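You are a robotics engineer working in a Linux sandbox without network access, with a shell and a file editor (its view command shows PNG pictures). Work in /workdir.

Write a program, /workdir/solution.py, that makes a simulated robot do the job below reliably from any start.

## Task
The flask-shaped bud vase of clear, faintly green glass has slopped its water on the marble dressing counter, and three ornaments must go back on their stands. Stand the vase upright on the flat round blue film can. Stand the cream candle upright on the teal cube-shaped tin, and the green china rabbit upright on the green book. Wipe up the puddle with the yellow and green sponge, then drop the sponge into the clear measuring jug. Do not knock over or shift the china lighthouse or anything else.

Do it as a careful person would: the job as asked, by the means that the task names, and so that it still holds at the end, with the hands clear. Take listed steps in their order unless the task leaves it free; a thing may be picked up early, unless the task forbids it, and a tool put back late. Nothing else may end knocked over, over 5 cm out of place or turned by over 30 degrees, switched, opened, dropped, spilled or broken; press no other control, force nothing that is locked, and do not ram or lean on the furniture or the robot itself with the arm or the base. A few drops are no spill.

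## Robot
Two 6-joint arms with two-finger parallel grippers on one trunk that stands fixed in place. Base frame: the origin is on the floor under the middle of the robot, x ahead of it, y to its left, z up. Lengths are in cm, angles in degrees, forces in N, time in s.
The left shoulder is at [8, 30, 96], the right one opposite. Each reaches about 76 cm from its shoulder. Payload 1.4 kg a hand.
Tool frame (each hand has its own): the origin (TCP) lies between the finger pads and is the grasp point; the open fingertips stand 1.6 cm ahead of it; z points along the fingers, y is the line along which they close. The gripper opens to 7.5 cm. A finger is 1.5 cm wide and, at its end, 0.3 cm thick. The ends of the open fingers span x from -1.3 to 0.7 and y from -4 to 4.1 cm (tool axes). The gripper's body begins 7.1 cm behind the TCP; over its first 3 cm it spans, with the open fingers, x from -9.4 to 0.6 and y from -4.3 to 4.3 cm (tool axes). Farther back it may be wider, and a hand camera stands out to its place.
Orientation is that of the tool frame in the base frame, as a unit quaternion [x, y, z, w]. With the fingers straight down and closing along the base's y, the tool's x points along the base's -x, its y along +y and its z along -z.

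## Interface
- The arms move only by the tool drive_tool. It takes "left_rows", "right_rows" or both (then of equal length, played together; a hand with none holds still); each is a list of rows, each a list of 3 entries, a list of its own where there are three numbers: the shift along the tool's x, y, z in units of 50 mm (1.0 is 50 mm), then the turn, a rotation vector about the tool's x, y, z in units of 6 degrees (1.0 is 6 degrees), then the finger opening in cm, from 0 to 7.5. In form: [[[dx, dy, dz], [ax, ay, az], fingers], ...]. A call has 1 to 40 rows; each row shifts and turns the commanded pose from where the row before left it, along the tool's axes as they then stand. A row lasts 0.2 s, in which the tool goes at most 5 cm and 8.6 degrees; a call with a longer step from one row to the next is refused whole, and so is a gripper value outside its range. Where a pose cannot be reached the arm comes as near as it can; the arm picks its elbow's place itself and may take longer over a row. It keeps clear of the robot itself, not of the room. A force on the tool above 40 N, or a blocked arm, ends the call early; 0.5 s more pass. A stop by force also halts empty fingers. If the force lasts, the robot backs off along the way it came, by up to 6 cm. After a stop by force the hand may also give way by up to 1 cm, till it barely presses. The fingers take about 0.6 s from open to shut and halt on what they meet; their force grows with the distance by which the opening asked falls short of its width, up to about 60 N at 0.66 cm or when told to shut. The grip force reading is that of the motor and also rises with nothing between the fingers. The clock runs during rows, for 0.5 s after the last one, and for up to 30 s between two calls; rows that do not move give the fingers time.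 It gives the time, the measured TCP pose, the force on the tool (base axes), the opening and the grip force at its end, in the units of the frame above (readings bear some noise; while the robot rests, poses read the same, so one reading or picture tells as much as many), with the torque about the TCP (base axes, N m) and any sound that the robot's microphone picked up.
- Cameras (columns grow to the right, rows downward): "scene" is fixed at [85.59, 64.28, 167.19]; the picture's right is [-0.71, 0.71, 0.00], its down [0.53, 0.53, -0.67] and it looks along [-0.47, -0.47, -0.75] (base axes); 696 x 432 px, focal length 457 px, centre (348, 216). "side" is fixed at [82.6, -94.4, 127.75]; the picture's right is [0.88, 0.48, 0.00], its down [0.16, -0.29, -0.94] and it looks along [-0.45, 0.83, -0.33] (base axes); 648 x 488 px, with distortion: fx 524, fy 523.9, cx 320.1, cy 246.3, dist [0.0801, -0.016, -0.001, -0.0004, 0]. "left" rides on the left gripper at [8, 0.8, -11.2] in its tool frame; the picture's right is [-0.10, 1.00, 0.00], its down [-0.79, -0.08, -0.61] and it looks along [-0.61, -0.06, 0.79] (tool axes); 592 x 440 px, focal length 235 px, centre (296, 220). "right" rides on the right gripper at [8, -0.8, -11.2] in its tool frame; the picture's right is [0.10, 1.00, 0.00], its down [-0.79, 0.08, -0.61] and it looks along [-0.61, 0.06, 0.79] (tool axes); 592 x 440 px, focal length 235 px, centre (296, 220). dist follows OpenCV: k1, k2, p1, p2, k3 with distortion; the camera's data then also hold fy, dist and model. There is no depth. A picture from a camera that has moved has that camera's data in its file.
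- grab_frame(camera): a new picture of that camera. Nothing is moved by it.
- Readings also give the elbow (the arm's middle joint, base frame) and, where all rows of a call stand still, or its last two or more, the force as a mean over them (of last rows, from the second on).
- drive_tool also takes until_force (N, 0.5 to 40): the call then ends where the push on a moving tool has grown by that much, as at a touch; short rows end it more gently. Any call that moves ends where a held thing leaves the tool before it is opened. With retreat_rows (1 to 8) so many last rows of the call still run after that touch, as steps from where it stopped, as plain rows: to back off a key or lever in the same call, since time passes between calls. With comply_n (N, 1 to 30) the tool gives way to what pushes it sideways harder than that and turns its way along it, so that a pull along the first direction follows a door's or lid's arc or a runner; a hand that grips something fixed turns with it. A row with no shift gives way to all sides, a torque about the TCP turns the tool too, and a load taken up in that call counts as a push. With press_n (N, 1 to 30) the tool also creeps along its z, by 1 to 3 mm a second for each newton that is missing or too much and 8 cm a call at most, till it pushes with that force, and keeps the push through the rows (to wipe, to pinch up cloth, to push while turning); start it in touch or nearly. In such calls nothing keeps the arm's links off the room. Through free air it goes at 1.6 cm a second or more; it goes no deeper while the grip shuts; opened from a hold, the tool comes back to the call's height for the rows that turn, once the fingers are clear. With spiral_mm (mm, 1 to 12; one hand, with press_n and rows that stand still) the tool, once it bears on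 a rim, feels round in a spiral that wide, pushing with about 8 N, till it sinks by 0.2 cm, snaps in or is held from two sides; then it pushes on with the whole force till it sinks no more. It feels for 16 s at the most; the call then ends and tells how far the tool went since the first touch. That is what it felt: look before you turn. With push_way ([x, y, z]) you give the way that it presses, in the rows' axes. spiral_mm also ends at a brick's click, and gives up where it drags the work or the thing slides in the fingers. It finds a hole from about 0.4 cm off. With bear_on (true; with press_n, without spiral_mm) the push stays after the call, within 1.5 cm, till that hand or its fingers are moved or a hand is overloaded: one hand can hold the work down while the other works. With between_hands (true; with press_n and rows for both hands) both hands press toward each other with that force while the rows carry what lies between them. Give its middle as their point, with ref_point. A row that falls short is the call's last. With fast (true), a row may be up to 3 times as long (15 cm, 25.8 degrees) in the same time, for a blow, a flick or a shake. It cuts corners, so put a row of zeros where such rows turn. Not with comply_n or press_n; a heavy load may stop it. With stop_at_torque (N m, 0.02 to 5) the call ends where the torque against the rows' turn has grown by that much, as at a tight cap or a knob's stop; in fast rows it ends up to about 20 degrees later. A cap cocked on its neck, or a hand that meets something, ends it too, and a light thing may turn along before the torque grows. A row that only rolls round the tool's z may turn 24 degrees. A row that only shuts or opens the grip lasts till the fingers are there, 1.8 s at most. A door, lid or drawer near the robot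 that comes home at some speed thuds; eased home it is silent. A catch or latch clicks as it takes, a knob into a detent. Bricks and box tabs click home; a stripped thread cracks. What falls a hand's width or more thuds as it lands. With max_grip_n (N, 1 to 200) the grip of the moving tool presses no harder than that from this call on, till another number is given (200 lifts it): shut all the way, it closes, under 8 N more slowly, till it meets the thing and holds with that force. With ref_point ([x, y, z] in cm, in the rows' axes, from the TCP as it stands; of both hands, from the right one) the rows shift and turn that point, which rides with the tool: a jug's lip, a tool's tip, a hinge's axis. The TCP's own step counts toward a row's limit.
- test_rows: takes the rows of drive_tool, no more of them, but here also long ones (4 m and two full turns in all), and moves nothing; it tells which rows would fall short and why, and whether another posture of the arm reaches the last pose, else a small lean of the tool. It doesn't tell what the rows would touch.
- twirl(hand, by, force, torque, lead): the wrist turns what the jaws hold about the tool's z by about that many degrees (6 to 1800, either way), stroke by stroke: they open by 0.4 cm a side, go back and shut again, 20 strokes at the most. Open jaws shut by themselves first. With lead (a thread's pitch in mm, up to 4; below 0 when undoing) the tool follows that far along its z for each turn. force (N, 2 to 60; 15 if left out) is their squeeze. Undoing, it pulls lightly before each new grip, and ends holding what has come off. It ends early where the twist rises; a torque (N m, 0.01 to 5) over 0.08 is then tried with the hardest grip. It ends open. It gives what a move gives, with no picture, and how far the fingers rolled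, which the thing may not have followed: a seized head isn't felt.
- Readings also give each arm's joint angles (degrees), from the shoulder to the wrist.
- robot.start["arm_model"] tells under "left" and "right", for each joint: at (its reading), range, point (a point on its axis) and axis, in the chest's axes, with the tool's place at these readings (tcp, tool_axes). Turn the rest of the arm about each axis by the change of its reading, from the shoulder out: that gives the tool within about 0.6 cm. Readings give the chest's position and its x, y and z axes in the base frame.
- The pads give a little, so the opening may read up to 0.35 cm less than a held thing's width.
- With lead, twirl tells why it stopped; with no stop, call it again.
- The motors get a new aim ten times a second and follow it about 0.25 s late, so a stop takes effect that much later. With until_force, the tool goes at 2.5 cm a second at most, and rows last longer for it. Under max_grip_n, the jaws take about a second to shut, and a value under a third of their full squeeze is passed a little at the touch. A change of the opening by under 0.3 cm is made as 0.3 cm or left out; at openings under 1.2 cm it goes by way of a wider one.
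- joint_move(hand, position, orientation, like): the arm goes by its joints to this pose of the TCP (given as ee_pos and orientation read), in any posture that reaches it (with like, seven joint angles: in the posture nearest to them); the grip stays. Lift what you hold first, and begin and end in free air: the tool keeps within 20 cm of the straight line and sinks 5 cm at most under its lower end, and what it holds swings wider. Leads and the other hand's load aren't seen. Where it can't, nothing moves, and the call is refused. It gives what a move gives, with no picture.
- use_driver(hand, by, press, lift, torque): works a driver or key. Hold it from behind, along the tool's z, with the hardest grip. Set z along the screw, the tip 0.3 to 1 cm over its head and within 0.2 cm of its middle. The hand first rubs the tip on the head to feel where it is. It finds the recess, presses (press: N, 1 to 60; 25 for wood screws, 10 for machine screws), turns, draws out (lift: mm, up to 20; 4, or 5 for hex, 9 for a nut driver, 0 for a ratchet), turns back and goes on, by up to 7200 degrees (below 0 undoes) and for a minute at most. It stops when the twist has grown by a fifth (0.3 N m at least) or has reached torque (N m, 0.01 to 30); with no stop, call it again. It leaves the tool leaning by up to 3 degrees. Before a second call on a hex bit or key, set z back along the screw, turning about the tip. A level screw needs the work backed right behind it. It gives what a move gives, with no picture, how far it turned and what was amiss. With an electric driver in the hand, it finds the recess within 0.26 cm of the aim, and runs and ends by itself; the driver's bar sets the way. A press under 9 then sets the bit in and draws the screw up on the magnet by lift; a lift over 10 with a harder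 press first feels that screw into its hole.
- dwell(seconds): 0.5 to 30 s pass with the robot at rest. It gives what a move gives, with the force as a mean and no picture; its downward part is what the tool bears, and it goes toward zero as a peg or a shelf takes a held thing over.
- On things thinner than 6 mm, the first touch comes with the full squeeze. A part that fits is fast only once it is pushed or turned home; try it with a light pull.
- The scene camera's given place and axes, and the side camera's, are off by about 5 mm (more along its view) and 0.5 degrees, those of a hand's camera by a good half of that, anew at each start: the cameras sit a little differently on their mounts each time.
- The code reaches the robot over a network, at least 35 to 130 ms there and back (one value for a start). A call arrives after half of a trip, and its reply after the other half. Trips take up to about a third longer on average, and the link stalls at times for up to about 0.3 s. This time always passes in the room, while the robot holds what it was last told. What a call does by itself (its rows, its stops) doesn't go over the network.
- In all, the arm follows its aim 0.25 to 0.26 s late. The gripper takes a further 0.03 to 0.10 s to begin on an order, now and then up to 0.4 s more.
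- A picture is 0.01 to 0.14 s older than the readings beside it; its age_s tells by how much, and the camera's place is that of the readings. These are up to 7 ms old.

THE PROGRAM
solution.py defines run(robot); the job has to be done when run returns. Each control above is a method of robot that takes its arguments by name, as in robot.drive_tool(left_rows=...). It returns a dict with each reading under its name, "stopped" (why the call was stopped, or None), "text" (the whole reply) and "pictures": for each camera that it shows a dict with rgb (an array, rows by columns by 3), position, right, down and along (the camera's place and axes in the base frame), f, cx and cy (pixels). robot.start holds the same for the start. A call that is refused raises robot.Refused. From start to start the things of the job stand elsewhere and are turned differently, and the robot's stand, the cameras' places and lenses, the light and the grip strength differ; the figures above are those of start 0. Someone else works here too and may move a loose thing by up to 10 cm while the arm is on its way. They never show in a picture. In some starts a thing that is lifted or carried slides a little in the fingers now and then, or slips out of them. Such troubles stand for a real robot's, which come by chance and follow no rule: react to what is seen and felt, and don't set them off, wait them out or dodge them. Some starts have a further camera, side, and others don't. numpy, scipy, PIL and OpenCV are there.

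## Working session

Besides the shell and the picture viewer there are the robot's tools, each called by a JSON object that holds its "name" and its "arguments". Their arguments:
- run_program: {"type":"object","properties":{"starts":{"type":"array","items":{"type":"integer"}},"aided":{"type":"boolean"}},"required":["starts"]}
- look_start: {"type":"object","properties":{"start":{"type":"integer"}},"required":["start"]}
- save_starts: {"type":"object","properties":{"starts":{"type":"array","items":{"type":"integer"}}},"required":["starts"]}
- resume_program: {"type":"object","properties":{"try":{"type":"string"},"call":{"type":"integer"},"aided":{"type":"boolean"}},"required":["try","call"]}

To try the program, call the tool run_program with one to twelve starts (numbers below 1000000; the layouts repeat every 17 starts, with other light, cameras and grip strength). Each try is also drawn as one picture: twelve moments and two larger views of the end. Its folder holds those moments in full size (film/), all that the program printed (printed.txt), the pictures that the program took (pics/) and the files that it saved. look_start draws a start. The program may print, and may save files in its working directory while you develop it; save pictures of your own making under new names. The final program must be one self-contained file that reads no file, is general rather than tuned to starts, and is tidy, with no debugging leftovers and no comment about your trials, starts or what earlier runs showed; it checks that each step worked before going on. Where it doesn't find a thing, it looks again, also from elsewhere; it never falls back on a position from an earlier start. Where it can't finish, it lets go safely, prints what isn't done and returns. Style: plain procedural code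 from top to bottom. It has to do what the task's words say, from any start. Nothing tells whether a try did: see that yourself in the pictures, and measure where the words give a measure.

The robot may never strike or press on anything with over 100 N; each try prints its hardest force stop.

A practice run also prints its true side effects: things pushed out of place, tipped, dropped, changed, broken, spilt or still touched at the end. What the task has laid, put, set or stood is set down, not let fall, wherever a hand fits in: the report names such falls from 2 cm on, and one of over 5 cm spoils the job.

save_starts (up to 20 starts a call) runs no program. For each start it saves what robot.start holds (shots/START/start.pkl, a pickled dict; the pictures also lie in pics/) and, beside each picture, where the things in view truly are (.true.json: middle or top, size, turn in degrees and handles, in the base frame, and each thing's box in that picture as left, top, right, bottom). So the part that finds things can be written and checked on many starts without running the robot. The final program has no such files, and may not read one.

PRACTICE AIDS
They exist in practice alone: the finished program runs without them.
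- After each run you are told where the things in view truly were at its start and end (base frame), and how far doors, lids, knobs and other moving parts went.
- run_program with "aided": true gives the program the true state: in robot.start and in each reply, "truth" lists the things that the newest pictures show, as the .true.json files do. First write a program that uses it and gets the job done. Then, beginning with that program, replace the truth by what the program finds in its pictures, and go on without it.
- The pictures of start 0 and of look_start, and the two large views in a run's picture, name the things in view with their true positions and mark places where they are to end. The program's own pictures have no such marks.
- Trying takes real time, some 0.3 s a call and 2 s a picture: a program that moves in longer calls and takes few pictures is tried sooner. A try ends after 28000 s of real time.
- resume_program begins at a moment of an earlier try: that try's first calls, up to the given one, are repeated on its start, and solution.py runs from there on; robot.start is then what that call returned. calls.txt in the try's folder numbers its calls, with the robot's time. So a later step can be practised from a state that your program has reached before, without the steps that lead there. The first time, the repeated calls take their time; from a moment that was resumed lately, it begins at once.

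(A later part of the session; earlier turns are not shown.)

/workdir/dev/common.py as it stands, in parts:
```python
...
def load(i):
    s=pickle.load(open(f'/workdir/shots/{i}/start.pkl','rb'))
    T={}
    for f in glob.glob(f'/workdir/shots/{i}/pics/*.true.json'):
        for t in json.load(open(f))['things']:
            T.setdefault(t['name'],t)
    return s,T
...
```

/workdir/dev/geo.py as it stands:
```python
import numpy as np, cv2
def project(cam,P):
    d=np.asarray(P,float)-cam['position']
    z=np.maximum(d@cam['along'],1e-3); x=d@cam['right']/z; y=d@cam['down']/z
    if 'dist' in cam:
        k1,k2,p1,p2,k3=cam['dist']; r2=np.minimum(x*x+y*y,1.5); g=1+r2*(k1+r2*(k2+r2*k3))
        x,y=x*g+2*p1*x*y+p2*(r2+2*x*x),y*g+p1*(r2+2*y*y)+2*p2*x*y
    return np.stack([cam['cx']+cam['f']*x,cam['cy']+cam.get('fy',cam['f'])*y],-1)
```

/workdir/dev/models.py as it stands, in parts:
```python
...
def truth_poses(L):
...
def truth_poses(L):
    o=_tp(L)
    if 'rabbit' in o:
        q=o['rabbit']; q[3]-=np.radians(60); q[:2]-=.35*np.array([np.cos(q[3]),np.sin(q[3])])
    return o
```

```bash
cd /workdir; cat src/b_see.py
```

```text
# ---------------------------------------------------------------- what is known

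robot = None
reading = {}    # the newest readings
belief = {}     # poses of the things and the counter, and each camera's error
mount = {}      # how far a hand camera sits off its nominal place, in the tool frame
holding = {}    # hand: (thing, its pose in the tool frame)
memory = {}     # the covariance of all beliefs, and other notes
SLOT = {name: slice(6 * k, 6 * k + 6) for k, name in
        enumerate(['scene', 'side', 'left', 'right', 'counter', *SHAPES])}


def doubt(name, shift, turn, afresh=False):
    """Widen a belief by these standard deviations (cm, degrees)."""
    cover, slot = memory['cover'], SLOT[name]
    if afresh:
        cover[slot, :] = cover[:, slot] = 0
    spread = np.r_[np.broadcast_to(shift, 3), np.radians(np.broadcast_to(turn, 3))]
    cover[slot, slot] += np.diag(spread ** 2 + 1e-9)


def begin(the_robot):
    global robot
    robot = the_robot
    for store in (reading, belief, mount, holding, memory):
        store.clear()
    reading.update(robot.start)
    memory.update(cover=np.eye(6 * len(SLOT)), white={}, looked_from={})
    for camera in ('scene', 'side', 'left', 'right'):
        belief[camera] = np.eye(4)
        doubt(camera, .6, 4 if camera in SIDE else .5, afresh=True)


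def read_pose(hand):
    turn = Rotation.from_quat(reading[hand + '_orientation']).as_rotvec()
    return make_pose(reading[hand + '_ee_pos'], turn)


def true_pose(hand):
    return read_pose(hand) @ belief[hand]


def place_of(name):
    return belief[name][:3, 3]


def middle_of(name):
    return apply(belief[name], [0, 0, HEIGHT[name] / 2])


def known_things():
    return [name for name in SHAPES if name in belief]


# ---------------------------------------------------------------- pictures

def project(view, points):
    local = (points - view['eye'][:3, 3]) @ view['eye'][:3, :3]
    depth = np.maximum(local[..., 2], .01)
    x, y = local[..., 0] / depth, local[..., 1] / depth
    if 'dist' in view:
        k1, k2, p1, p2, k3 = view['dist']
        r2 = np.minimum(x * x + y * y, 1.5)
        gain = 1 + r2 * (k1 + r2 * (k2 + r2 * k3))
        x, y = (x * gain + 2 * p1 * x * y + p2 * (r2 + 2 * x * x),
                y * gain + 2 * p2 * x * y + p1 * (r2 + 2 * y * y))
    return np.stack([view['cx'] + view['f'] * x, view['cy'] + view.get('fy', view['f']) * y], -1)


def depth_of(view, points):
    return (points - view['eye'][:3, 3]) @ view['eye'][:3, 2]


def sample(image, pixels, outside=0):
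    """The image at an array of pixels, which has two leading axes."""
    at = (np.clip(pixels, -9, 9999) - .5).astype(np.float32)
    return cv2.remap(image, at[..., 0], at[..., 1], cv2.INTER_LINEAR,
                     borderMode=cv2.BORDER_CONSTANT, borderValue=outside)


def silhouette(view, parts, grow=0):
    mask = np.zeros(view['rgb'].shape[:2], np.uint8)
    for part in parts:
        part = part[depth_of(view, part) > .3]
        if len(part) > 2:
            hull = cv2.convexHull(np.clip(project(view, part) - .5, -2e4, 2e4).astype(np.float32))
            cv2.fillConvexPoly(mask, np.round(hull * 8).astype(np.int32), 1, 8, 3)
    return cv2.dilate(mask, np.ones((2 * grow + 1,) * 2, np.uint8))


def outline(view, parts, count):
    """About so many points on the outline of the parts, and their outward ways in the picture."""
    if min(depth_of(view, part).min() for part in parts) < 1:
        return np.zeros((0, 3)), np.zeros((0, 2))
    pixels = [project(view, part).astype(np.float32) for part in parts]
    step = max(1.5, cv2.arcLength(cv2.convexHull(np.vstack(pixels)), True) / count)
    hulls = [cv2.convexHull(p, returnPoints=False)[:, 0] for p in pixels]
    points, normals = [], []
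    for part, flat, hull in zip(parts, pixels, hulls):
        loop = np.r_[hull, hull[0]]
        sides = np.diff(flat[loop], axis=0)
        lengths = np.hypot(*sides.T) + 1e-9
        run = np.r_[0, np.cumsum(lengths)]
        at = np.arange(step / 2, run[-1], step)
        k = np.searchsorted(run, at) - 1
        share = ((at - run[k]) / lengths[k])[:, None]
        points.append(part[loop[k]] * (1 - share) + part[loop[k + 1]] * share)
        normals.append(sides[k, ::-1] * [1, -1] / lengths[k, None])
    points, normals = np.vstack(points), np.vstack(normals)
    beside = project(view, points) + normals
    keep = np.ones(len(points), bool)
    for flat, hull in zip(pixels, hulls):
        corners = flat[hull]
        outward = (np.roll(corners, -1, 0) - corners)[:, ::-1] * [1, -1]
        keep &= (beside @ outward.T - (corners * outward).sum(1)).max(1) > 0
    return points[keep], normals[keep]


def aim(view):
    """Set the view's camera to where it is now believed to have been."""
    view['pivot'] = view['read'] @ belief[view['camera']]
    view['eye'] = view['pivot'] @ view['seat']


def robot_mask(view):
    parts = []
    for hand in SIDE:
        tool = true_pose(hand)
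        parts += [apply(tool, part) for part in hand_parts(reading[hand + '_width'])]
        if hand != view['camera']:
            joints = [apply(tool, [8, 0, -11.5]), apply(tool, [-8, 0, -16]), apply(tool, [-4.4, 0, -24]),
                      reading[hand + '_elbow'], [8, 30 * SIDE[hand], 96]]
            parts += [np.vstack(egg(a, r) + egg(b, 4.5)) for a, b, r in zip(joints, joints[1:], (2, 5, 4.5, 4.5))]
    mask = silhouette(view, parts, 4)
    if view['camera'] in SIDE:
        mask[int(view['cy'] + .55 * view['f']):] = 1
    return mask


def make_view(camera, picture):
    """A picture with its camera, its colours relative to the marble, and the robot masked out."""
    eye = make_pose(picture['position'])
    eye[:3, :3] = np.c_[picture['right'], picture['down'], picture['along']]
    view = dict(picture, camera=camera, read=eye, seat=np.eye(4), paint={})
    if camera in SIDE:
        view['read'] = read_pose(camera)
        view['seat'] = shifted(np.linalg.inv(view['read']) @ eye, mount.get(camera, np.zeros(3)))
    aim(view)
    view['robot'] = robot_mask(view)
    log = np.log(cv2.GaussianBlur(picture['rgb'].astype(np.float32), (0, 0), .6) + 6)
    colour = np.dstack([log[..., 0] - log[..., 1], log[..., 2] - log[..., 1], log.mean(2)])
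    front = place_of('counter')[0] if 'counter' in belief else 42
    top = grid(np.arange(2, 24) + front, np.arange(-60, 61), [COUNTER_Z])
    pixels = project(view, top[depth_of(view, top) > 2])[None]
    marble = sample(colour, pixels)[sample(view['robot'], pixels, 1) == 0] if pixels.size else []
    if len(marble) > 60:
        marble = marble[marble[:, 2] >= np.median(marble[:, 2])]
        memory['white'][camera] = np.median(marble, 0)
    view['colour'] = colour - memory['white'].get(camera, np.percentile(colour, 80, axis=(0, 1)))
    view['colour'] = view['colour'].astype(np.float32)
    return view


def paint(view, name):
    """For each pixel, how well it has the thing's colour, from 0 to 1."""
    if name not in view['paint']:
        red, blue, light = view['colour'].transpose(2, 0, 1)
        hue, saturation = np.degrees(np.arctan2(blue, red)) % 360, np.hypot(red, blue)
        if name == 'counter':
            match = np.clip(2 - saturation / .08, 0, 1) * np.clip((light + .75) / .2, 0, 1)
        else:
            match = np.zeros_like(hue)
            for ranges in PAINTS[name]:
                softness = (12, .6 * ranges[1][0], .2)
                fits = [np.clip(np.minimum(value - low, high - value) / soft + .5, 0, 1) for
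                        value, (low, high), soft in zip((hue, saturation, light), ranges, softness)]
                match = np.maximum(match, np.prod(fits, 0))
        view['paint'][name] = match.astype(np.float32)
    return view['paint'][name]


def in_front(view, name, pose):
    """The other things that may hide this one in the view."""
    eye, front = view['eye'][:2, 3], []
    for other in known_things():
        rise = place_of(other)[2] - pose[2, 3]
        nearer = np.linalg.norm(place_of(other)[:2] - eye) < np.linalg.norm(pose[:2, 3] - eye)
        if other != name and (name == 'counter' or rise > 1 or
                              nearer and rise + HEIGHT[other] > 1 and other != 'book'):
            front.append(other)
    return front


def open_mask(view, others):
    parts = [apply(belief[other], part) for other in others for part in SHAPES[other]]
    return 1 - np.maximum(silhouette(view, parts, 1), view['robot']).astype(np.float32)


# ---------------------------------------------------------------- finding things

def edge_of(view, name, pose, count):
    """Points on the outline of a thing, or on the counter's front edge, and their outward ways."""
    if name != 'counter':
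        return outline(view, [apply(pose, part) for part in PAINTED[name]], count)
    drop = COUNTER_THICKNESS if view['eye'][0, 3] < pose[0, 3] else 0
    points = apply(pose, grid([0], np.linspace(-70, 70, 2 * count), [-drop]))
    points = points[depth_of(view, points) > 4]
    along = project(view, points + pose[:3, 1]) - project(view, points)
    return points, along[:, ::-1] * [1, -1] / np.linalg.norm(along, axis=1, keepdims=True)


def match(view, name, pose, shifts, visible, gap=.5):
    """How well the thing fits the picture at each shift of the pose, and how much of it shows.

    Its colour should lie just inside its outline and in its core, and not just outside.
    """
    points, normals = edge_of(view, name, pose, 48)
    count = len(points)
    if count < 8:
        return np.zeros(len(shifts)), np.zeros(len(shifts))
    across = normals @ view['eye'][:3, :2].T
    across *= np.maximum(gap, 1.2 * depth_of(view, points) / view['f'])[:, None]
    core = points - 3 * across
    if name not in ('counter', 'jug'):
        core = apply(pose, np.vstack([(p[::max(1, len(p) // 7)] + p.mean(0)) / 2 for p in PAINTED[name]]))
    pixels = project(view, np.vstack([points - across, points + across, core]) + shifts[:, None])
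    seen = np.split(sample(visible, pixels), [count, 2 * count], 1)
    if name == 'jug':
        return glass_match(view, pixels[:, :count], pixels[:, count:2 * count], seen[0] * seen[1])
    inner, outer, core = np.split(sample(paint(view, name), pixels), [count, 2 * count], 1)
    score = (.6 * (seen[0] * (1.5 * inner - .5)).mean(1) + .4 * (seen[2] * (1.5 * core - .5)).mean(1)
             - (seen[1] * outer).mean(1))
    return score, .6 * seen[0].mean(1) + .4 * seen[2].mean(1)


def glass_match(view, inner, outer, seen):
    """Clear glass shows as a slight dimming of whatever lies behind it."""
    change = sample(view['colour'], inner) - sample(view['colour'], outer)
    dimming, tint = -change[..., 2], np.hypot(change[..., 0], change[..., 1])
    fits = np.clip(dimming / .06, -.5, 1) * np.clip((.45 - np.abs(dimming)) / .15, 0, 1)
    fits = fits * np.clip((.12 - tint) / .05, 0, 1)
    return (seen * fits).mean(1), seen.mean(1)


def free_spots(name, spots):
    """Those of the places where the thing could stand: on the counter and not in another thing."""
    free = spots[:, 0] > place_of('counter')[0] + 1
    for other in known_things():
        if other != name and abs(place_of(other)[2] - spots[0, 2]) < 1:
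            free &= np.linalg.norm(spots - place_of(other), axis=1) > GIRTH[name] + GIRTH[other] - 1
    return free


def search(name, views, middle, reach, step=1.0, turns=None):
    """The best pose of the thing around the middle in all views together, its score, how much shows."""
    if turns is None:
        turns = np.radians(np.arange(0, PERIOD.get(name, 1), 45 if name == 'rabbit' else 15))
    spots = grid(*(np.arange(-r, r + step / 2, step) for r in reach), [0])
    if step >= 1 and name != 'counter':
        spots = spots[free_spots(name, spots + middle[:3, 3])]
    if step >= 1 and name in PAINTS and len(spots):
        centres = (spots + apply(middle, PAINTED[name][len(PAINTED[name]) // 3].mean(0)))[None]
        hints = [sample(cv2.blur(paint(v, name), (9, 9)), project(v, centres))[0] for v in views]
        spots = spots[np.max(hints, 0) > .1]
    best = (-9, middle, 0)
    tiles = np.round(spots / 9)
    for tile in np.unique(tiles, axis=0):
        near = spots[(tiles == tile).all(1)]
        base = shifted(middle, near.mean(0))
        masks = [open_mask(view, in_front(view, name, base)) for view in views]
        for turn in turns:
            pose = base.copy()
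            pose[:3, :3] = make_pose(turn=UP * turn)[:3, :3] @ base[:3, :3]
            score, shown = np.sum([match(view, name, pose, near - near.mean(0), mask, .3 + .35 * step)
                                   for view, mask in zip(views, masks)], 0)
            k = np.argmax(score)
            if score[k] > best[0]:
                best = (score[k], shifted(pose, near[k] - near.mean(0)), shown[k])
    if step >= 1 and best[0] > -9:
        turns = np.radians(np.arange(-2, 3) * (12 if name == 'rabbit' else 4)) if name in PERIOD else [0]
        return search(name, views, best[1], np.minimum(reach, 1.2), .3, turns)
    return best[1], best[0] / max(best[2], .5), best[2]


def register(view):
    """A first rough fix of a hand camera: the error that brings the known things into place."""
    slot = SLOT[view['camera']]
    cover = memory['cover'][slot, slot] + np.diag([.1] * 3 + [1e-4] * 3)
    root, draw = np.linalg.cholesky(cover), np.random.default_rng(0)
    names = [name for name in known_things() if name != 'jug' and not carried(name)]
    masks = {name: open_mask(view, in_front(view, name, belief[name])) for name in names}
    axes, pivot = view['pivot'][:3, :3], view['pivot'][:3, 3]
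    best = np.zeros(6)
    for spread in (1.2, .5, .2):
        tries = np.vstack([best, best + spread * draw.standard_normal((900, 6))])
        errors = tries @ root.T
        score = -.025 * (tries ** 2).sum(1)
        for name in names:
            shifts = errors[:, :3] @ axes.T + np.cross(errors[:, 3:] @ axes.T, middle_of(name) - pivot)
            score += np.maximum(match(view, name, belief[name], -shifts, masks[name], .8)[0], 0)
        best = tries[np.argmax(score)]
    return root @ best


def edge_offsets(view, name, reach):
    """Outline points, their outward ways, and how far out the edge truly lies, in pixels."""
    points, normals = edge_of(view, name, belief[name], 70)
    if not len(points):
        return points, normals, np.zeros(0), np.zeros(0)
    scale = view['f'] / depth_of(view, points)
    steps = np.linspace(-1, 1, 41) * (np.maximum(reach * scale, 2) + 1.5)[:, None]
    rays = project(view, points)[:, None] + steps[..., None] * normals[:, None]
    seen = sample(open_mask(view, in_front(view, name, belief[name])), rays).min(1) > .5
    colour = sample(paint(view, name), rays)
    level = np.clip(colour[:, :14].mean(1, keepdims=True) / 2, .3, .5)
    run = np.cumsum(colour - level, 1)
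    k, row = run.argmax(1), np.arange(len(points))
    offsets = (steps[row, k] + steps[row, np.minimum(k + 1, 40)]) / 2
    clear = (run[row, k] > .2 * (k + 1)) & (run[row, k] - run[:, -1] > .15 * (40 - k))
    good = seen & clear & (k > 3) & (k < 37)
    if reach < .7:
        slope = np.linalg.norm(np.diff(sample(view['rgb'].astype(np.float32), rays), axis=1), axis=2)
        halfway = (steps[:, 1:] + steps[:, :-1]) / 2
        weight = (slope * np.exp(-.5 * ((halfway - offsets[:, None]) / 1.5) ** 2)) ** 3 + 1e-9
        offsets = (weight * halfway).sum(1) / weight.sum(1)
    return points[good], normals[good], offsets[good], scale[good]


def nudge(change, views):
    """Move all beliefs by their share of a change."""
    for name, slot in SLOT.items():
        if name in belief:
            step = make_pose(change[slot][:3], change[slot][3:])
            if name in SHAPES or name == 'counter':
                place = place_of(name) + step[:3, 3]
                belief[name] = step @ belief[name]
                belief[name][:3, 3] = place
            else:
                belief[name] = belief[name] @ step
    for view in views:
        aim(view)


def refine(views, names, moved):
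    """Fit cameras and things to the outlines: an iterated Kalman step. moved is the change so far."""
    prior = np.linalg.inv(memory['cover'])
    for reach in (1.5, 1.2, .9, .6, .45, .35):
        normal, pull = prior.copy(), -prior @ moved
        for view, shown in zip(views, names):
            for name in shown:
                points, normals, offsets, scale = edge_offsets(view, name, reach)
                if len(points) < 5:
                    continue
                ahead = project(view, points[:, None] + .01 * np.eye(3)) - project(view, points)[:, None]
                slope = np.einsum('nij,nj->ni', ahead, normals) / .01
                axes, pivot = view['pivot'][:3, :3], view['pivot'][:3, 3]
                rows = np.zeros((len(points), len(moved)))
                rows[:, SLOT[name]] = np.c_[slope, np.cross(points - place_of(name), slope)]
                rows[:, SLOT[view['camera']]] = -np.c_[slope @ axes, np.cross(points - pivot, slope) @ axes]
                noise = np.hypot(.5, .06 * scale)
                weight = 1 / (1 + (offsets / np.maximum(reach * scale / 2.5, noise)) ** 2)
                weight *= min(.5, (8 if name == 'counter' else 20) / len(points)) / noise ** 2
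                normal += rows.T @ (rows * weight[:, None])
                pull += rows.T @ (offsets * weight)
        change = np.linalg.solve(normal, pull)
        nudge(change, views)
        moved = moved + change
    memory['cover'] = np.linalg.inv(normal)


def carried(name):
    return any(thing == name for thing, _ in holding.values())


def fit_at(view, name):
    """The thing's score within a little of where it is believed to be, and how much of it shows."""
    shifts = grid(*[[-.6, -.3, 0, .3, .6]] * 2, [0])
    score, shown = match(view, name, belief[name], shifts, open_mask(view, in_front(view, name, belief[name])))
    k = np.argmax(score)
    return score[k] / max(shown[k], .05), shown[k]


def settle(views):
    """Bring the beliefs into line with the views, by the things that are where they should be."""
    moved = np.zeros(len(memory['cover']))
    for view in views:
        if view['camera'] in SIDE:
            moved[SLOT[view['camera']]] = register(view)
    nudge(moved, views)
    names = [['counter'] + [name for name in known_things() if name not in ('jug', 'lighthouse')
                            and fit_at(view, name)[0] > .15] for view in views]
    refine(views, names, moved)


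def adopt(name, pose, spread=1.0):
    """Believe anew that the thing stands in this pose."""
    belief[name] = pose
    doubt(name, (spread, spread, .03), (.1, .1, 8 if name in PERIOD else .1), afresh=True)


def find_mount(hand, pictures):
    """Find the hand camera's true seat from where its own open fingers show."""
    view = make_view(hand, pictures[-1])
    view['eye'] = view['seat']
    light = np.mean([p['rgb'].mean(2) / np.percentile(p['rgb'], 90) for p in pictures], 0).astype(np.float32)
    shifts = grid(*[np.arange(-.9, .91, .075)] * 3)
    score = -.02 * (shifts ** 2).sum(1)
    for side in (1, -1):
        corners = (FINGER_EDGE + [0, reading[hand + '_width'] / 2, 0]) * [1, side, 1]
        for a, b, count in zip(corners, corners[1:], (10, 3, 3, 2, 6, 4, 4)):
            along = project(view, b) - project(view, a)
            outward = side * along[::-1] * [1, -1] / np.linalg.norm(along)
            pixels = project(view, np.linspace(a, b, 2 * count + 1)[1::2] - shifts[:, None])
            score += (sample(light, pixels + outward) - sample(light, pixels - outward)).sum(1) / 64
    mount[hand] = shifts[np.argmax(score)]


def find_all(views):
    """Find the counter and the things: first in the fixed cameras, then in all views together."""
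    fixed = [view for view in views if view['camera'] == 'scene']
    if 'counter' not in belief:
        belief['counter'] = search('counter', fixed, make_pose([40, 0, COUNTER_Z]), (16, 0))[0]
        doubt('counter', (1, .01, .02), (.02, .02, 1), afresh=True)
    area = make_pose(place_of('counter') + [17, 0, 0])
    for group, names in ((fixed, ('book', 'can', 'tin', 'sponge', 'vase')), (views, SHAPES)):
        for name in names:
            pose, score, _ = search(name, group, area, (16, 68))
            belief.pop(name, None)
            if score > .25:
                adopt(name, pose)
        settle(views)
```

```bash
cd /workdir; cat solution.py; cat dev/kin.py dev/common.py dev/models.py dev/viz.py dev/t_survey.py dev/build.sh
```

```text
import numpy as np, pickle, time, os, cv2
from scipy.spatial.transform import Rotation as Rot
SIDE={'left':1,'right':-1}
def pose(r,h): return np.array(r[h+'_ee_pos'],float), Rot.from_quat(r[h+'_orientation']).as_matrix()
def frame(yaw,tilt,roll=0):
    return Rot.from_euler('ZYZ',[yaw,180-tilt,roll],degrees=True).as_matrix()
def ik(h,p,R):
    s=SIDE[h]; x,z=R[:,0],R[:,2]
    W=p-16.61*z-4.43*x-[6,30*s,96]
    phi=np.arctan2(W[1],W[0]); e=np.array([np.cos(phi),np.sin(phi),0]); n=np.array([-e[1],e[0],0])
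    pitch=np.arctan2(z@e,z[2])%(2*np.pi); side=np.arcsin(np.clip(z@n,-1,1))
    r=np.hypot(W[0],W[1])-2-7.41*np.sin(pitch); u=W[2]-7.41*np.cos(pitch)
    d=np.hypot(r,u); L1,L2=26.4,25.22
    if d>=L1+L2: return None
    bend=np.arccos((d*d-L1*L1-L2*L2)/(2*L1*L2))
    q2=np.arctan2(r,u)-np.arctan2(L2*np.sin(bend),L1+L2*np.cos(bend))
    q4=bend+np.radians(13.75)
    x0=e*np.cos(pitch)-np.array([0,0,1])*np.sin(pitch)
    roll=np.arctan2(np.cross(x0,x)@z,x0@x)
    return np.degrees([-s*phi,q2,0,q4,pitch-q2-q4,np.pi/2+s*side,-s*roll])
def ok(h,p,R):
    q=ik(h,np.array(p,float),R)
    return q is not None and q[3]>30 and abs(q[4])<84 and abs(q[6])<112 and 10<q[5]<170
def rows(p0,R0,p1,R1,g,step=3.,turn=6.):
    rv=Rot.from_matrix(R0.T@R1).as_rotvec()
    n=int(max(1,np.ceil(np.linalg.norm(p1-p0)/step),np.ceil(np.degrees(np.linalg.norm(rv))/turn)))
    out=[]
    for k in range(n):
        R=R0@Rot.from_rotvec(rv*k/n).as_matrix()
        out.append([(R.T@(p1-p0)/n/5).tolist(),(np.degrees(rv)/n/6).tolist(),g])
    return out
def run(robot):
    S={'r':robot.start}; log=[robot.start]
    T={t['name']:np.array(t['centre']) for t in robot.start['truth']}
    def go(**T):
        RR={h:rows(*pose(S['r'],h),np.array(t[0],float),t[1],7.5,4,8) for h,t in T.items()}
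        n=max(map(len,RR.values()))
        r=robot.drive_tool(**{h+'_rows':v+[[[0,0,0],[0,0,0],7.5]]*(n-len(v)) for h,v in RR.items()}); S['r']=r
        if r['stopped']: print(r['stopped'])
    def pic(c):
        try: r=robot.grab_frame(camera=c)
        except robot.Refused as e: print(e); return
        r.update({k:v for k,v in S['r'].items() if k not in r}); log.append(r)
        for t in r['truth']: T[t['name']]=np.array(t['centre'])
    def over(h,name,z,back,dyaw=0):
        c=T[name]; yaw=np.degrees(np.arctan2(c[1]-30*SIDE[h],c[0]-6))+dyaw
        p=np.array([c[0]-back*np.cos(np.radians(yaw)),c[1]-back*np.sin(np.radians(yaw)),z])
        for t in range(0,56,4):
            if ok(h,p,frame(yaw,t)):
                go(**{h:(p,frame(yaw,t))}); pic(h); return
    go(**{h:(pose(S['r'],h)[0]+[-2,0,9],frame(0,0)) for h in SIDE})
    go(**{h:([33,24*s,108],frame(-10*s,20)) for h,s in SIDE.items()})
    pic('left');pic('right')
    go(**{h:([15,55*s,108],frame(70*s,30)) for h,s in SIDE.items()})
    pic('scene');pic('side')
    go(**{h:([33,42*s,106],frame(15*s,18)) for h,s in SIDE.items()})
    pic('left');pic('right')
    over('left','measuring jug',104,2)
    over('left','sponge',100,0)
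    over('left','film can',102,5)
    over('left','green glass bud vase',102,4)
    go(left=([36,12,101],frame(-30,5))); pic('left'); pic('scene')
    go(left=([30,35,106],frame(0,18)))
    over('right','book',100,2)
    over('right','china rabbit',99,1)
    over('right','tea tin',102,4)
    over('right','pillar candle',101,2)
    over('right','green glass bud vase',102,4)
    pickle.dump(log,open('log.pkl','wb'))
import numpy as np, pickle, time, os, cv2
from scipy.spatial.transform import Rotation as Rot
SIDE={'left':1,'right':-1}
def pose(r,h): return np.array(r[h+'_ee_pos'],float), Rot.from_quat(r[h+'_orientation']).as_matrix()
def frame(yaw,tilt,roll=0):
    return Rot.from_euler('ZYZ',[yaw,180-tilt,roll],degrees=True).as_matrix()
def ik(h,p,R):
    s=SIDE[h]; x,z=R[:,0],R[:,2]
    W=p-16.61*z-4.43*x-[6,30*s,96]
    phi=np.arctan2(W[1],W[0]); e=np.array([np.cos(phi),np.sin(phi),0]); n=np.array([-e[1],e[0],0])
    pitch=np.arctan2(z@e,z[2])%(2*np.pi); side=np.arcsin(np.clip(z@n,-1,1))
    r=np.hypot(W[0],W[1])-2-7.41*np.sin(pitch); u=W[2]-7.41*np.cos(pitch)
    d=np.hypot(r,u); L1,L2=26.4,25.22
    if d>=L1+L2: return None
    bend=np.arccos((d*d-L1*L1-L2*L2)/(2*L1*L2))
    q2=np.arctan2(r,u)-np.arctan2(L2*np.sin(bend),L1+L2*np.cos(bend))
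    q4=bend+np.radians(13.75)
    x0=e*np.cos(pitch)-np.array([0,0,1])*np.sin(pitch)
    roll=np.arctan2(np.cross(x0,x)@z,x0@x)
    return np.degrees([-s*phi,q2,0,q4,pitch-q2-q4,np.pi/2+s*side,-s*roll])
def ok(h,p,R):
    q=ik(h,np.array(p,float),R)
    return q is not None and q[3]>30 and abs(q[4])<84 and abs(q[6])<112 and 10<q[5]<170
def rows(p0,R0,p1,R1,g,step=3.,turn=6.):
    rv=Rot.from_matrix(R0.T@R1).as_rotvec()
    n=int(max(1,np.ceil(np.linalg.norm(p1-p0)/step),np.ceil(np.degrees(np.linalg.norm(rv))/turn)))
    out=[]
    for k in range(n):
        R=R0@Rot.from_rotvec(rv*k/n).as_matrix()
        out.append([(R.T@(p1-p0)/n/5).tolist(),(np.degrees(rv)/n/6).tolist(),g])
    return out
import pickle, json, glob, os, numpy as np, cv2
NAMES=['green glass bud vase','film can','pillar candle','tea tin','china rabbit','book','sponge','measuring jug','china lighthouse']
def load(i):
    s=pickle.load(open(f'/workdir/shots/{i}/start.pkl','rb'))
    T={}
    for f in glob.glob(f'/workdir/shots/{i}/pics/*.true.json'):
        for t in json.load(open(f))['things']:
            T.setdefault(t['name'],t)
    return s,T
def save(name,rgb): cv2.imwrite('/workdir/view/'+name+'.png',np.ascontiguousarray(rgb[...,::-1]) if rgb.ndim==3 else rgb)
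def grid(ims,n):
    h=max(i.shape[0] for i in ims); w=max(i.shape[1] for i in ims)
    ims=[np.pad(i,((0,h-i.shape[0]),(0,w-i.shape[1]),(0,0))) for i in ims]
    while len(ims)%n: ims.append(np.zeros_like(ims[0]))
    return np.vstack([np.hstack(ims[k:k+n]) for k in range(0,len(ims),n)])
def runpics(d):
    L=pickle.load(open(d+'/log.pkl','rb')); out=[]
    for r in L:
        for c,p in r['pictures'].items(): out.append((c,p,r))
    T={}
    for r in L:
        for t in r.get('truth',[]): T.setdefault(t['name'],t)
    return out,T
def up(im,k): return cv2.resize(im,None,fx=k,fy=k,interpolation=cv2.INTER_CUBIC)
import numpy as np, cv2
from scipy.spatial.transform import Rotation as Rot
from geo import project
TOP=81.0
def ring(z,r,n=28):
    a=np.arange(n)*2*np.pi/n
    return np.c_[r*np.cos(a),r*np.sin(a),np.full(n,z)]
def lathe(*prof): return [np.vstack([ring(*a),ring(*b)]) for a,b in zip(prof,prof[1:])]
def ball(c,r):
    return np.vstack([ring(np.sin(t),np.cos(t),16) for t in np.radians(np.arange(-75,76,25))])*r+c
def block(l,w,z0,z1,rd):
    s=np.array([[a,b,c] for a in (-1,1) for b in (-1,1) for c in (-1,1)])
    pts=[s*([l/2,w/2,(z1-z0)/2]-rd*(1-np.array(d)/np.linalg.norm(d))) for d in ((1,0,0),(0,1,0),(0,0,1),(1,1,0),(1,0,1),(0,1,1))]
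    return np.vstack(pts)+[0,0,(z0+z1)/2]
SHAPES={'can':lathe((0,6.6),(1.9,6.6)),'candle':lathe((0,2.6),(10,2.6)),'tin':[block(9,9,0,8,.5)],'book':[block(12.5,18,0,2.5,.05)],
 'sponge':[block(9,6,0,3.2,.4)]}
KEY=dict(zip(['vase','can','candle','tin','rabbit','book','sponge','jug','lighthouse'],['green glass bud vase','film can','pillar candle','tea tin','china rabbit','book','sponge','measuring jug','china lighthouse']))
def truth_poses(L):
    out={}
    for t in L:
        for k,n in KEY.items():
            if t['name']==n:
                c=np.array(t['centre'],float)
                if k=='sponge':
                    C=np.array(t['corners']); e=[C[1]-C[0],C[2]-C[1]]; e=max(e,key=lambda v:np.hypot(*v[:2])); yaw=np.arctan2(e[1],e[0]); z=t['top_z']-3.2
                else: yaw=np.radians(t['yaw']); z=t['foot_top_z'][0]
                if k=='jug': c[:2]-=1.5*np.array([np.cos(yaw),np.sin(yaw)])
                out[k]=np.array([c[0],c[1],z,yaw])
    return out
def placed(parts,p):
    c,s=np.cos(p[3]),np.sin(p[3]); R=np.array([[c,s,0],[-s,c,0],[0,0,1]])
    return [P@R+p[:3] for P in parts]
def draw(im,cam,parts,col,k=1):
    m=np.zeros(im.shape[:2],np.uint8)
    for P in parts:
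        if ((P-cam['position'])@cam['along']).min()<1: return
        cv2.fillConvexPoly(m,np.round(cv2.convexHull(((project(cam,P)+OFF)*k-.5).astype(np.float32))*16).astype(np.int32),1,8,4)
    im[(m>0)&(cv2.erode(m,np.ones((3,3),np.uint8))==0)]=col
OFF=0.
SHAPES['vase']=lathe((0,2.6),(3,3.4),(8.5,1.4),(13,2.0))
SHAPES['lighthouse']=[lathe(a,b)[0] for a,b in (((0,3),(1.2,3)),((1.2,2.1),(4.2,1.85)),((4.2,1.85),(6.2,1.7)),((6.2,1.7),(9.2,1.4)),((9.2,2),(9.7,2)),((9.7,1),(11.2,1)),((11.2,1.4),(12.7,.05)))]
SHAPES['rabbit']=lathe((0,2.2),(.4,2.2))+[ball([0,0,2.7],[2.9,2.35,2.5]),ball([1.8,0,6.0],[1.8,1.5,1.6]),ball([1.4,.7,8.4],[.4,.4,1.7]),ball([1.4,-.7,8.4],[.4,.4,1.7])]
SHAPES['jug']=lathe((0,5.0),(14.5,5.9))
_tp=truth_poses
def truth_poses(L):
    o=_tp(L)
    if 'rabbit' in o:
        q=o['rabbit']; q[3]-=np.radians(60); q[:2]-=.35*np.array([np.cos(q[3]),np.sin(q[3])])
    return o
import sol, cv2, numpy as np
from sol import *
def overlay(view,k=1):
    im=cv2.resize(view['rgb'],None,fx=k,fy=k,interpolation=cv2.INTER_CUBIC)
    for n in ['counter']+known_things():
        pts,nr=edge_of(view,n,belief[n],60*k) if n=='counter' else outline(view,[apply(belief[n],p) for p in SHAPES[n]],60*k)
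        for u in project(view,pts)*k:
            if 0<=u[0]<im.shape[1] and 0<=u[1]<im.shape[0]: im[int(u[1]),int(u[0])]=(255,0,0)
    return im
def errs(tp):
    out=''; E={n:place_of(n)[:2]-tp[n][:2] for n in known_things()}; m=np.median(list(E.values()),0)
    for n in SHAPES:
        if n not in E: out+=f' {n[:4]} MISSING'; continue
        p=belief[n]; P=PERIOD.get(n,1e-9); ya=(np.degrees(np.arctan2(p[1,0],p[0,0])-tp[n][3])+P/2)%P-P/2
        e=np.hypot(*(E[n]-m)); out+=f' {n[:4]} {e:.1f}{"!!!" if e>1.5 else ""}'+(f'/{ya:.0f}' if n in PERIOD else '')
    return f'{m.round(1)}'+out
def herr(h):
    return f'{h} t{belief[h][:3,3].round(1)} r{np.degrees(Rotation.from_matrix(belief[h][:3,:3]).as_rotvec()).round(1)}'
import time, sys, types
from viz import *
import common as C
from models import truth_poses
ims=[]
for run in sorted(C.glob.glob('/workdir/runs/005*')):
    P,T=C.runpics(run); t=time.time()
    begin(types.SimpleNamespace(start=P[0][2])); reading.update(P[4][2])
    for h in SIDE: find_mount(h,[p for c,p,r in P[:6] if c==h])
    views=[]
    for c,p,r in P[4:8]: reading.update(r); views.append(make_view(c,p))
    find_all(views)
    print(run[-7:],errs(truth_poses(T.values())),place_of('counter').round(1),round(time.time()-t,1)); print('   ',herr('left'),herr('right'),mount['left'].round(1),mount['right'].round(1))
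    print('   ',' '.join(n[:4]+str([round(float(fit_at(v,n)[0]),1) for v in views]).replace(' ','') for n in known_things()))
    ims+=[overlay(v)[:260] for v in views[:2]]
C.save('a',C.grid(ims[:8],2))
cd /workdir; cat src/[a-z]_*.py > dev/sol.py
```

View /workdir/start0/pics/000_scene.png

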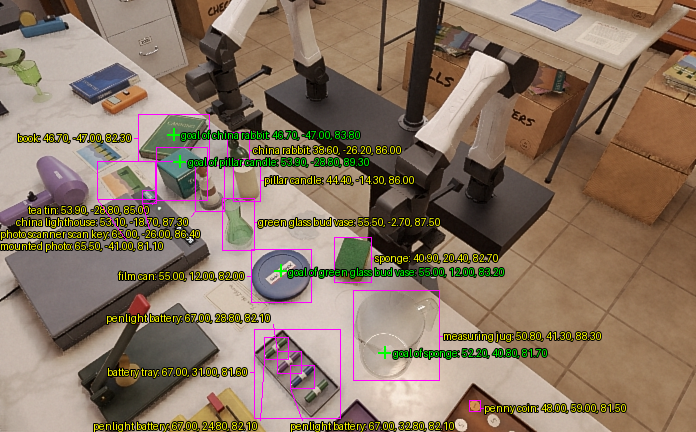

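View /workdir/start0/pics/000_side.png

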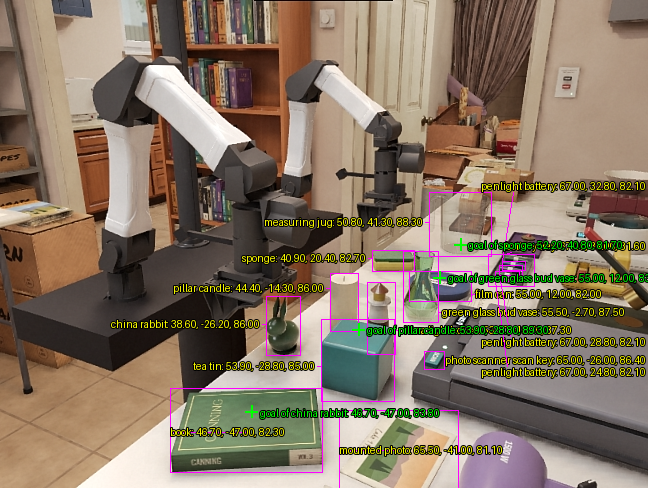

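```bash
cd /workdir/dev; cat > lay.py <<'E'
import common as C, numpy as np
from models import truth_poses
for i in range(17):
    s,T=C.load(i); tp=truth_poses(T.values())
    key=[t for n,t in T.items() if 'scan key' in n]
    print(i,'edge',round(key[0]['centre'][0]-31) if key else None,' '.join(f"{n[:4]}({p[0]:.0f},{p[1]:.0f}"+(f",{np.degrees(p[3])%360:.0f})" if n in('rabbit','jug','sponge') else ')') for n,p in tp.items()))
s,T=C.load(0)
for n,t in T.items(): print(n,{k:v for k,v in t.items() if k not in('name','box')})
E
python3 lay.py | cut -c1-330; ls ../runs/005_start1; cat ../runs/005_start1/printed.txt | head -40
```

```text
0 edge 34 vase(56,-3) can(55,12) cand(44,-14) tin(54,-29) rabb(39,-26,268) book(47,-47) spon(41,20,209) jug(52,41,162) ligh(53,-19)
1 edge 44 vase(63,3) can(64,22) cand(47,-9) tin(62,-24) rabb(50,-23,82) book(53,-42) spon(49,29,235) jug(55,49,32) ligh(59,-11)
2 edge 44 vase(50,-9) can(65,12) cand(49,-22) tin(61,-28) rabb(47,-31,140) book(53,-55) spon(53,25,336) jug(54,44,351) ligh(60,-6)
3 edge 39 vase(49,-2) can(60,17) cand(47,-15) tin(57,-26) rabb(45,-32,127) book(50,-53) spon(42,26,282) jug(51,41,353) ligh(62,-4)
4 edge 39 vase(56,0) can(58,21) cand(43,-6) tin(61,-23) rabb(50,-23,21) book(51,-47) spon(45,30,190) jug(55,49,208) ligh(54,-10)
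5 edge 39 vase(54,-1) can(59,20) cand(44,-2) tin(60,-23) rabb(44,-17,66) book(53,-40) spon(43,21,276) jug(56,50,3) ligh(58,-11)
6 edge 39 vase(47,-3) can(60,17) cand(42,-14) tin(61,-20) rabb(50,-21,199) book(51,-51) spon(46,31,341) jug(48,47,75) ligh(58,-7)
7 edge 34 vase(54,-13) can(54,10) cand(41,-10) tin(53,-30) rabb(40,-27,141) book(48,-50) spon(42,24,245) jug(43,48,144) ligh(56,-3)
8 edge 39 vase(60,1) can(59,15) cand(44,-6) tin(59,-20) rabb(47,-22,275) book(47,-51) spon(45,32,225) jug(54,46,174) ligh(53,-11)
9 edge 44 vase(65,5) can(65,17) cand(50,-11) tin(63,-23) rabb(51,-25,233) book(56,-43) spon(50,25,209) jug(59,45,88) ligh(59,-10)
10 edge 44 vase(65,-12) can(65,17) cand(52,-4) tin(66,-23) rabb(56,-20,115) book(58,-42) spon(50,21,212) jug(54,40,250) ligh(68,-0)
11 edge 44 vase(62,5) can(65,17) cand(55,-3) tin(63,-23) rabb(48,-22,24) book(58,-50) spon(50,25,293) jug(54,49,90) ligh(63,-11)
12 edge 39 vase(47,3) can(60,22) cand(42,-12) tin(60,-16) rabb(46,-19,28) book(52,-42) spon(48,29,271) jug(50,56,169) ligh(61,1)
13 edge None vase(60,-1) can(60,17) cand(46,-2) tin(60,-25) rabb(42,-25,90) book(49,-50) spon(46,30,206) jug(51,47,156) ligh(62,-14)
14 edge 44 vase(56,-1) can(64,21) cand(49,-11) tin(62,-23) rabb(50,-23,254) book(53,-43) spon(48,23,186) jug(58,46,155) ligh(66,-7)
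15 edge 34 vase(44,-3) can(54,15) cand(43,-14) tin(53,-25) rabb(37,-25,94) book(42,-52) spon(39,26,286) jug(49,47,159) ligh(54,-10)
16 edge None vase(46,-3) can(59,18) cand(44,-24) tin(62,-20) rabb(52,-13,285) book(54,-49) spon(45,29,197) jug(49,45,141) ligh(59,-7)
green glass bud vase {'centre': [55.5, -2.7, 87.5], 'size': [6.8, 6.8, 13.0], 'yaw': 150.0, 'tilt': 0, 'foot_top_z': [81.0, 94.1]}
film can {'centre': [55.0, 12.0, 82.0], 'size': [13.2, 13.2, 1.9], 'yaw': 0.0, 'tilt': 0, 'foot_top_z': [81.0, 82.9]}
pillar candle {'centre': [44.4, -14.3, 86.0], 'size': [5.2, 5.2, 10.0], 'yaw': -180.0, 'tilt': 0, 'foot_top_z': [81.0, 91.0]}
tea tin {'centre': [53.9, -28.8, 85.0], 'size': [9.0, 9.0, 8.0], 'yaw': -175.0, 'tilt': 0, 'foot_top_z': [81.0, 89.0]}
china rabbit {'centre': [38.6, -26.2, 86.0], 'size': [5.4, 6.7, 10.0], 'yaw': -32.0, 'tilt': 0, 'foot_top_z': [81.0, 91.1]}
book {'centre': [46.7, -47.0, 82.3], 'size': [12.5, 18.0, 2.5], 'yaw': 122.0, 'tilt': 0, 'foot_top_z': [81.0, 83.5]}
sponge {'centre': [40.9, 20.4, 82.7], 'corners': [[43.3, 25.2, 81.3], [35.5, 20.8, 81.3], [38.5, 15.6, 82.7], [46.3, 20.0, 83.9]], 'top_z': 84.2}
measuring jug {'centre': [50.8, 41.3, 88.3], 'size': [17.3, 12.0, 14.5], 'yaw': 162.0, 'tilt': 0, 'foot_top_z': [81.0, 95.5], 'handles': [[43.2, 43.8, 89.0]]}
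china lighthouse {'centre': [53.1, -18.7, 87.3], 'size': [6.0, 6.0, 12.6], 'yaw': 111.0, 'tilt': 0, 'foot_top_z': [81.0, 93.6]}
photo scanner scan key {'centre': [65.0, -26.0, 86.4], 'handles': [[65.0, -26.0, 86.8]], 'moves': 'slides', 'axis': [0.0, 0.0, -1.0], 'now': -0.0, 'shut_open': [0.0, 0.4]}
penny coin {'centre': [48.0, 59.0, 81.5], 'size': [1.9, 1.9, 0.2], 'yaw': -78.0, 'tilt': 0, 'foot_top_z': [81.4, 81.6]}
penlight battery {'centre': [67.0, 28.8, 82.1], 'size': [5.0, 1.4, 1.4], 'yaw': 0.0, 'tilt': 15, 'foot_top_z': [81.2, 83.0]}
mounted photo {'centre': [65.5, -41.0, 81.1], 'size': [14.0, 10.0, 0.2], 'yaw': -93.0, 'tilt': 0, 'foot_top_z': [81.0, 81.2]}
battery tray {'centre': [67.0, 31.0, 81.6], 'size': [17.0, 7.5, 1.2], 'yaw': -90.0, 'tilt': 0, 'foot_top_z': [81.0, 82.2]}
calls.txt
film
film.png
log.pkl
pics
printed.txt
solution.py
```

```bash
cd /workdir/dev; df -h /workdir | tail -1; free -g | head -2; cat > t.py <<'E'
import common as C, numpy as np
for i in list(range(0,34,3)):
    s,T=C.load(i); p=s['pictures']
    print(i,s['chest position'],np.round(p['scene']['position']),np.round(p['side']['position']),s['left_ee_pos'],s['left_width'],round(p['left']['f']))
print({k:v for k,v in p['left'].items() if k!='rgb'}); print(s.keys()); print(s['left_orientation'], s['chest axes'])
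E
python3 t.py; cat ../runs/005_start1/calls.txt | head -8 | cut -c1-200
```

```text
/dev/vda        252G  2.0G   80G   3% /
               total        used        free      shared  buff/cache   available
Mem:               3           0           3           0           0           3
0 [-0.01, 0.0, 96.0] [ 86.  64. 167.] [ 83. -94. 128.] [30.5, 29.78, 88.51] 7.49 235
3 [-0.01, 0.0, 96.0] [ 89. -84. 158.] [ 95.  73. 145.] [30.24, 30.2, 89.16] 7.5 235
6 [-0.01, 0.01, 96.0] [ 84.  90. 207.] [ 83.  94. 136.] [39.78, 30.1, 88.54] 7.5 235
9 [-0.01, -0.0, 96.01] [105. -63. 164.] [ 74. 129. 150.] [39.79, 30.29, 88.51] 7.5 235
12 [-0.02, -0.01, 95.99] [ 95.  69. 171.] [103. -75. 125.] [39.24, 30.37, 88.8] 7.49 235
15 [-0.01, 0.0, 96.01] [ 11. 134. 224.] [ 88. -91. 145.] [39.74, 29.76, 88.72] 7.5 235
18 [0.0, -0.01, 96.0] [ 81. 117. 179.] [ 79. -93. 134.] [39.62, 30.09, 89.29] 7.49 235
21 [0.0, 0.01, 95.99] [ 93. 101. 191.] [ 72. -97. 128.] [39.7, 30.21, 88.5] 7.5 235
24 [-0.01, -0.0, 96.0] [ 62. -81. 174.] [  55. -178.  149.] [39.74, 29.74, 88.47] 7.49 235
27 [-0.0, 0.0, 96.0] [ 98. -31. 187.] [ 78. -94. 133.] [30.56, 30.07, 88.48] 7.49 235
30 [0.0, 0.01, 96.01] [ 93. 108. 179.] [ 99.  87. 121.] [39.96, 30.07, 88.56] 7.5 235
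33 [-0.01, -0.01, 95.99] [ 89.  72. 167.] [ 82. -98. 129.] [39.63, 30.0, 88.45] 7.5 235
{'position': array([31.59, 30.72, 99.69]), 'right': array([0.106 , 0.9943, 0.0082]), 'down': array([ 0.7867, -0.0889,  0.6108]), 'along': array([ 0.6081, -0.0584, -0.7917]), 'f': 235.2, 'cx': 296.0, 'cy': 220.0, 'age_s': 0.14}
dict_keys(['stopped', 'text', 'time', 'left_ee_pos', 'left_orientation', 'left_contact_force', 'left_wrist_torque', 'left_width', 'left_grasp_force', 'left_joint angles', 'left_elbow', 'right_ee_pos', 'right_orientation', 'right_contact_force', 'right_wrist_torque', 'right_width', 'right_grasp_force', 'right_joint angles', 'right_elbow', 'chest position', 'chest axes', 'pictures', 'arm_model'])
[0.004, 1.0, 0.003, -0.001] [[1.0, 0.0, 0.0], [0.0, 1.0, 0.0], [0.0, 0.0, 1.0]]
1 1.2 s drive_tool
2 2.8 s drive_tool
3 2.8 s grab_frame
4 2.9 s grab_frame
5 5.7 s drive_tool
6 5.8 s grab_frame
7 5.8 s grab_frame
8 8.0 s drive_tool
```

```bash
cd /workdir/dev; cat > t.py <<'E'
import common as C, numpy as np
s,T=C.load(0)
for h in ('left','right'):
  m=s['arm_model'][h]
  print([ (j['range']) for j in (m['joints'] if isinstance(m,dict) and 'joints' in m else m)])
E
python3 t.py; sh build.sh; python3 t_survey.py
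```

```text
_start1 [ 0.1 -0.1] book 0.5/0 can 0.2 tin 0.3/0 spon 0.3/-0 rabb 0.3/1 vase 0.1 cand 0.1 ligh 0.3 jug 0.4 [44.2  0.  81. ] 8.3
    left t[ 0.6  0.1 -0.2] r[ 0.7 -6.   0.4] right t[-0.1 -0.3 -0.7] r[-2.4  0.1 -7. ] [ 0.1 -0.2 -0.2] [-0.2 -0.   0.3]
    book[0.6,0.8,0.6,0.9] can[0.8,0.9,0.8,0.9] tin[0.9,0.5,0.7,1.0] spon[1.0,0.8,1.0,0.7] rabb[0.5,0.6,0.8,0.6] vase[0.8,0.9,0.9,0.8] cand[0.7,0.7,0.6,0.6] ligh[0.4,0.4,0.6,0.6] jug[0.7,0.7,1.0,0.6]
start10 [ 0.  -0.1] book 0.8/-0 can 0.2 tin 0.4/-1 spon 0.4/-2 rabb 0.4/1 vase 0.1 cand 0.1 ligh 0.2 jug 0.5 [44. -0. 81.] 8.0
    left t[0.7 0.2 0.4] r[ 1.9 -1.6 -1.6] right t[ 0.3 -0.1 -1.1] r[-0.3  0.9  2.2] [-0.   0.4  0.4] [-0.8 -0.2  0.7]
    book[0.6,0.7,0.6,0.8] can[0.8,0.7,0.8,0.9] tin[1.0,1.0,0.8,0.8] spon[1.0,0.9,1.0,0.7] rabb[0.4,0.5,0.5,0.6] vase[0.7,0.7,0.7,1.0] cand[0.7,0.8,0.6,0.4] ligh[0.4,0.5,0.7,0.5] jug[0.7,0.6,0.7,0.7]
start15 [0.3 1.2] book 0.9/-1 can 0.3 tin 0.3/-0 spon 0.2/-2 rabb 0.5/1 vase 0.0 cand 0.1 ligh 0.0 jug 0.4 [34.4  0.  81. ] 7.5
    left t[0.4 1.5 0.2] r[ 0.9 -1.4  0.2] right t[ 0.1  1.  -0.6] r[ 0.6 -3.9  0.3] [-0.   0.2  0.4] [-0.1  0.1 -0.1]
    book[0.4,1.0,0.6,0.5] can[0.8,1.0,0.8,0.9] tin[0.9,1.0,0.7,0.9] spon[1.0,0.9,1.0,0.8] rabb[0.5,0.6,0.6,0.5] vase[0.9,0.9,1.0,0.8] cand[0.7,0.7,0.7,0.6] ligh[0.5,0.5,0.7,0.5] jug[0.8,0.7,0.9,0.6]
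_start2 [-0.5  0.2] book 0.6/0 can 0.3 tin 0.3/1 spon 0.5/2 rabb 0.4/-1 vase 0.0 cand 0.2 ligh 0.3 jug 0.8 [43.5  0.  81. ] 8.4
    left t[ 1.4  0.9 -0.2] r[-1.7  2.9 -3.6] right t[ 0.1 -0.2 -1.3] r[ 1.8  0.7 -1.8] [-0.1 -0.2  0.1] [-0.3 -0.  -0.2]
    book[0.8,0.7,0.9,0.0] can[0.9,0.7,0.8,0.7] tin[1.0,1.0,0.7,0.2] spon[1.0,0.8,0.9,0.8] rabb[0.5,0.7,0.8,0.7] vase[0.8,1.0,0.8,0.4] cand[0.7,0.6,0.4,0.7] ligh[0.4,0.2,0.7,0.8] jug[0.7,0.6,0.7,0.7]
_start3 [0.5 0.3] book 0.7/-1 can 0.2 tin 0.4/-1 spon 0.1/0 rabb 0.5/1 vase 0.0 cand 0.1 ligh 0.4 jug 0.4 [39.7 -0.  81. ] 8.7
    left t[ 0.5 -0.  -0. ] r[ 2.6 -6.5  1.4] right t[-0.2  0.1 -0.6] r[ 0.8 -2.2  3.7] [ 0.4 -0.  -0.1] [-0.5 -0.2 -0.2]
    book[0.7,0.8,0.9,0.5] can[0.8,0.9,0.8,0.7] tin[0.6,0.9,1.0,0.9] spon[1.0,0.9,0.7,0.9] rabb[0.5,0.7,0.5,0.6] vase[1.0,0.9,0.9,0.9] cand[0.7,0.6,0.5,0.5] ligh[0.4,0.0,0.3,0.8] jug[0.7,0.8,0.6,0.7]
_start7 [0.2 1.1] book 0.7/-1 can 0.3 tin 0.5/-0 spon 0.4/-3 rabb 0.2/80 vase 0.2 cand 0.1 ligh MISSING jug 0.1 [34.3 -0.  81. ] 9.8
    left t[ 0.6  1.5 -0.1] r[-0.4 -1.1 -0.4] right t[ 0.1  1.1 -0.8] r[-0.2 -3.5  1.1] [ 0.3  0.1 -0.3] [-0.2  0.1 -0.2]
    book[0.8,0.8,0.9,0.7] can[0.9,0.9,0.6,0.4] tin[0.9,1.0,0.8,0.9] spon[1.0,0.9,0.9,0.7] rabb[0.5,0.4,0.5,0.6] vase[0.8,0.5,0.9,0.9] cand[0.7,0.6,0.3,0.3] jug[0.7,0.9,0.6,0.5]Traceback (most recent call last):
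  File "/workdir/dev/t.py", line 5, in <module>
    print([ (j['range']) for j in (m['joints'] if isinstance(m,dict) and 'joints' in m else m)])
             ~^^^^^^^^^
TypeError: string indices must be integers, not 'str'
```

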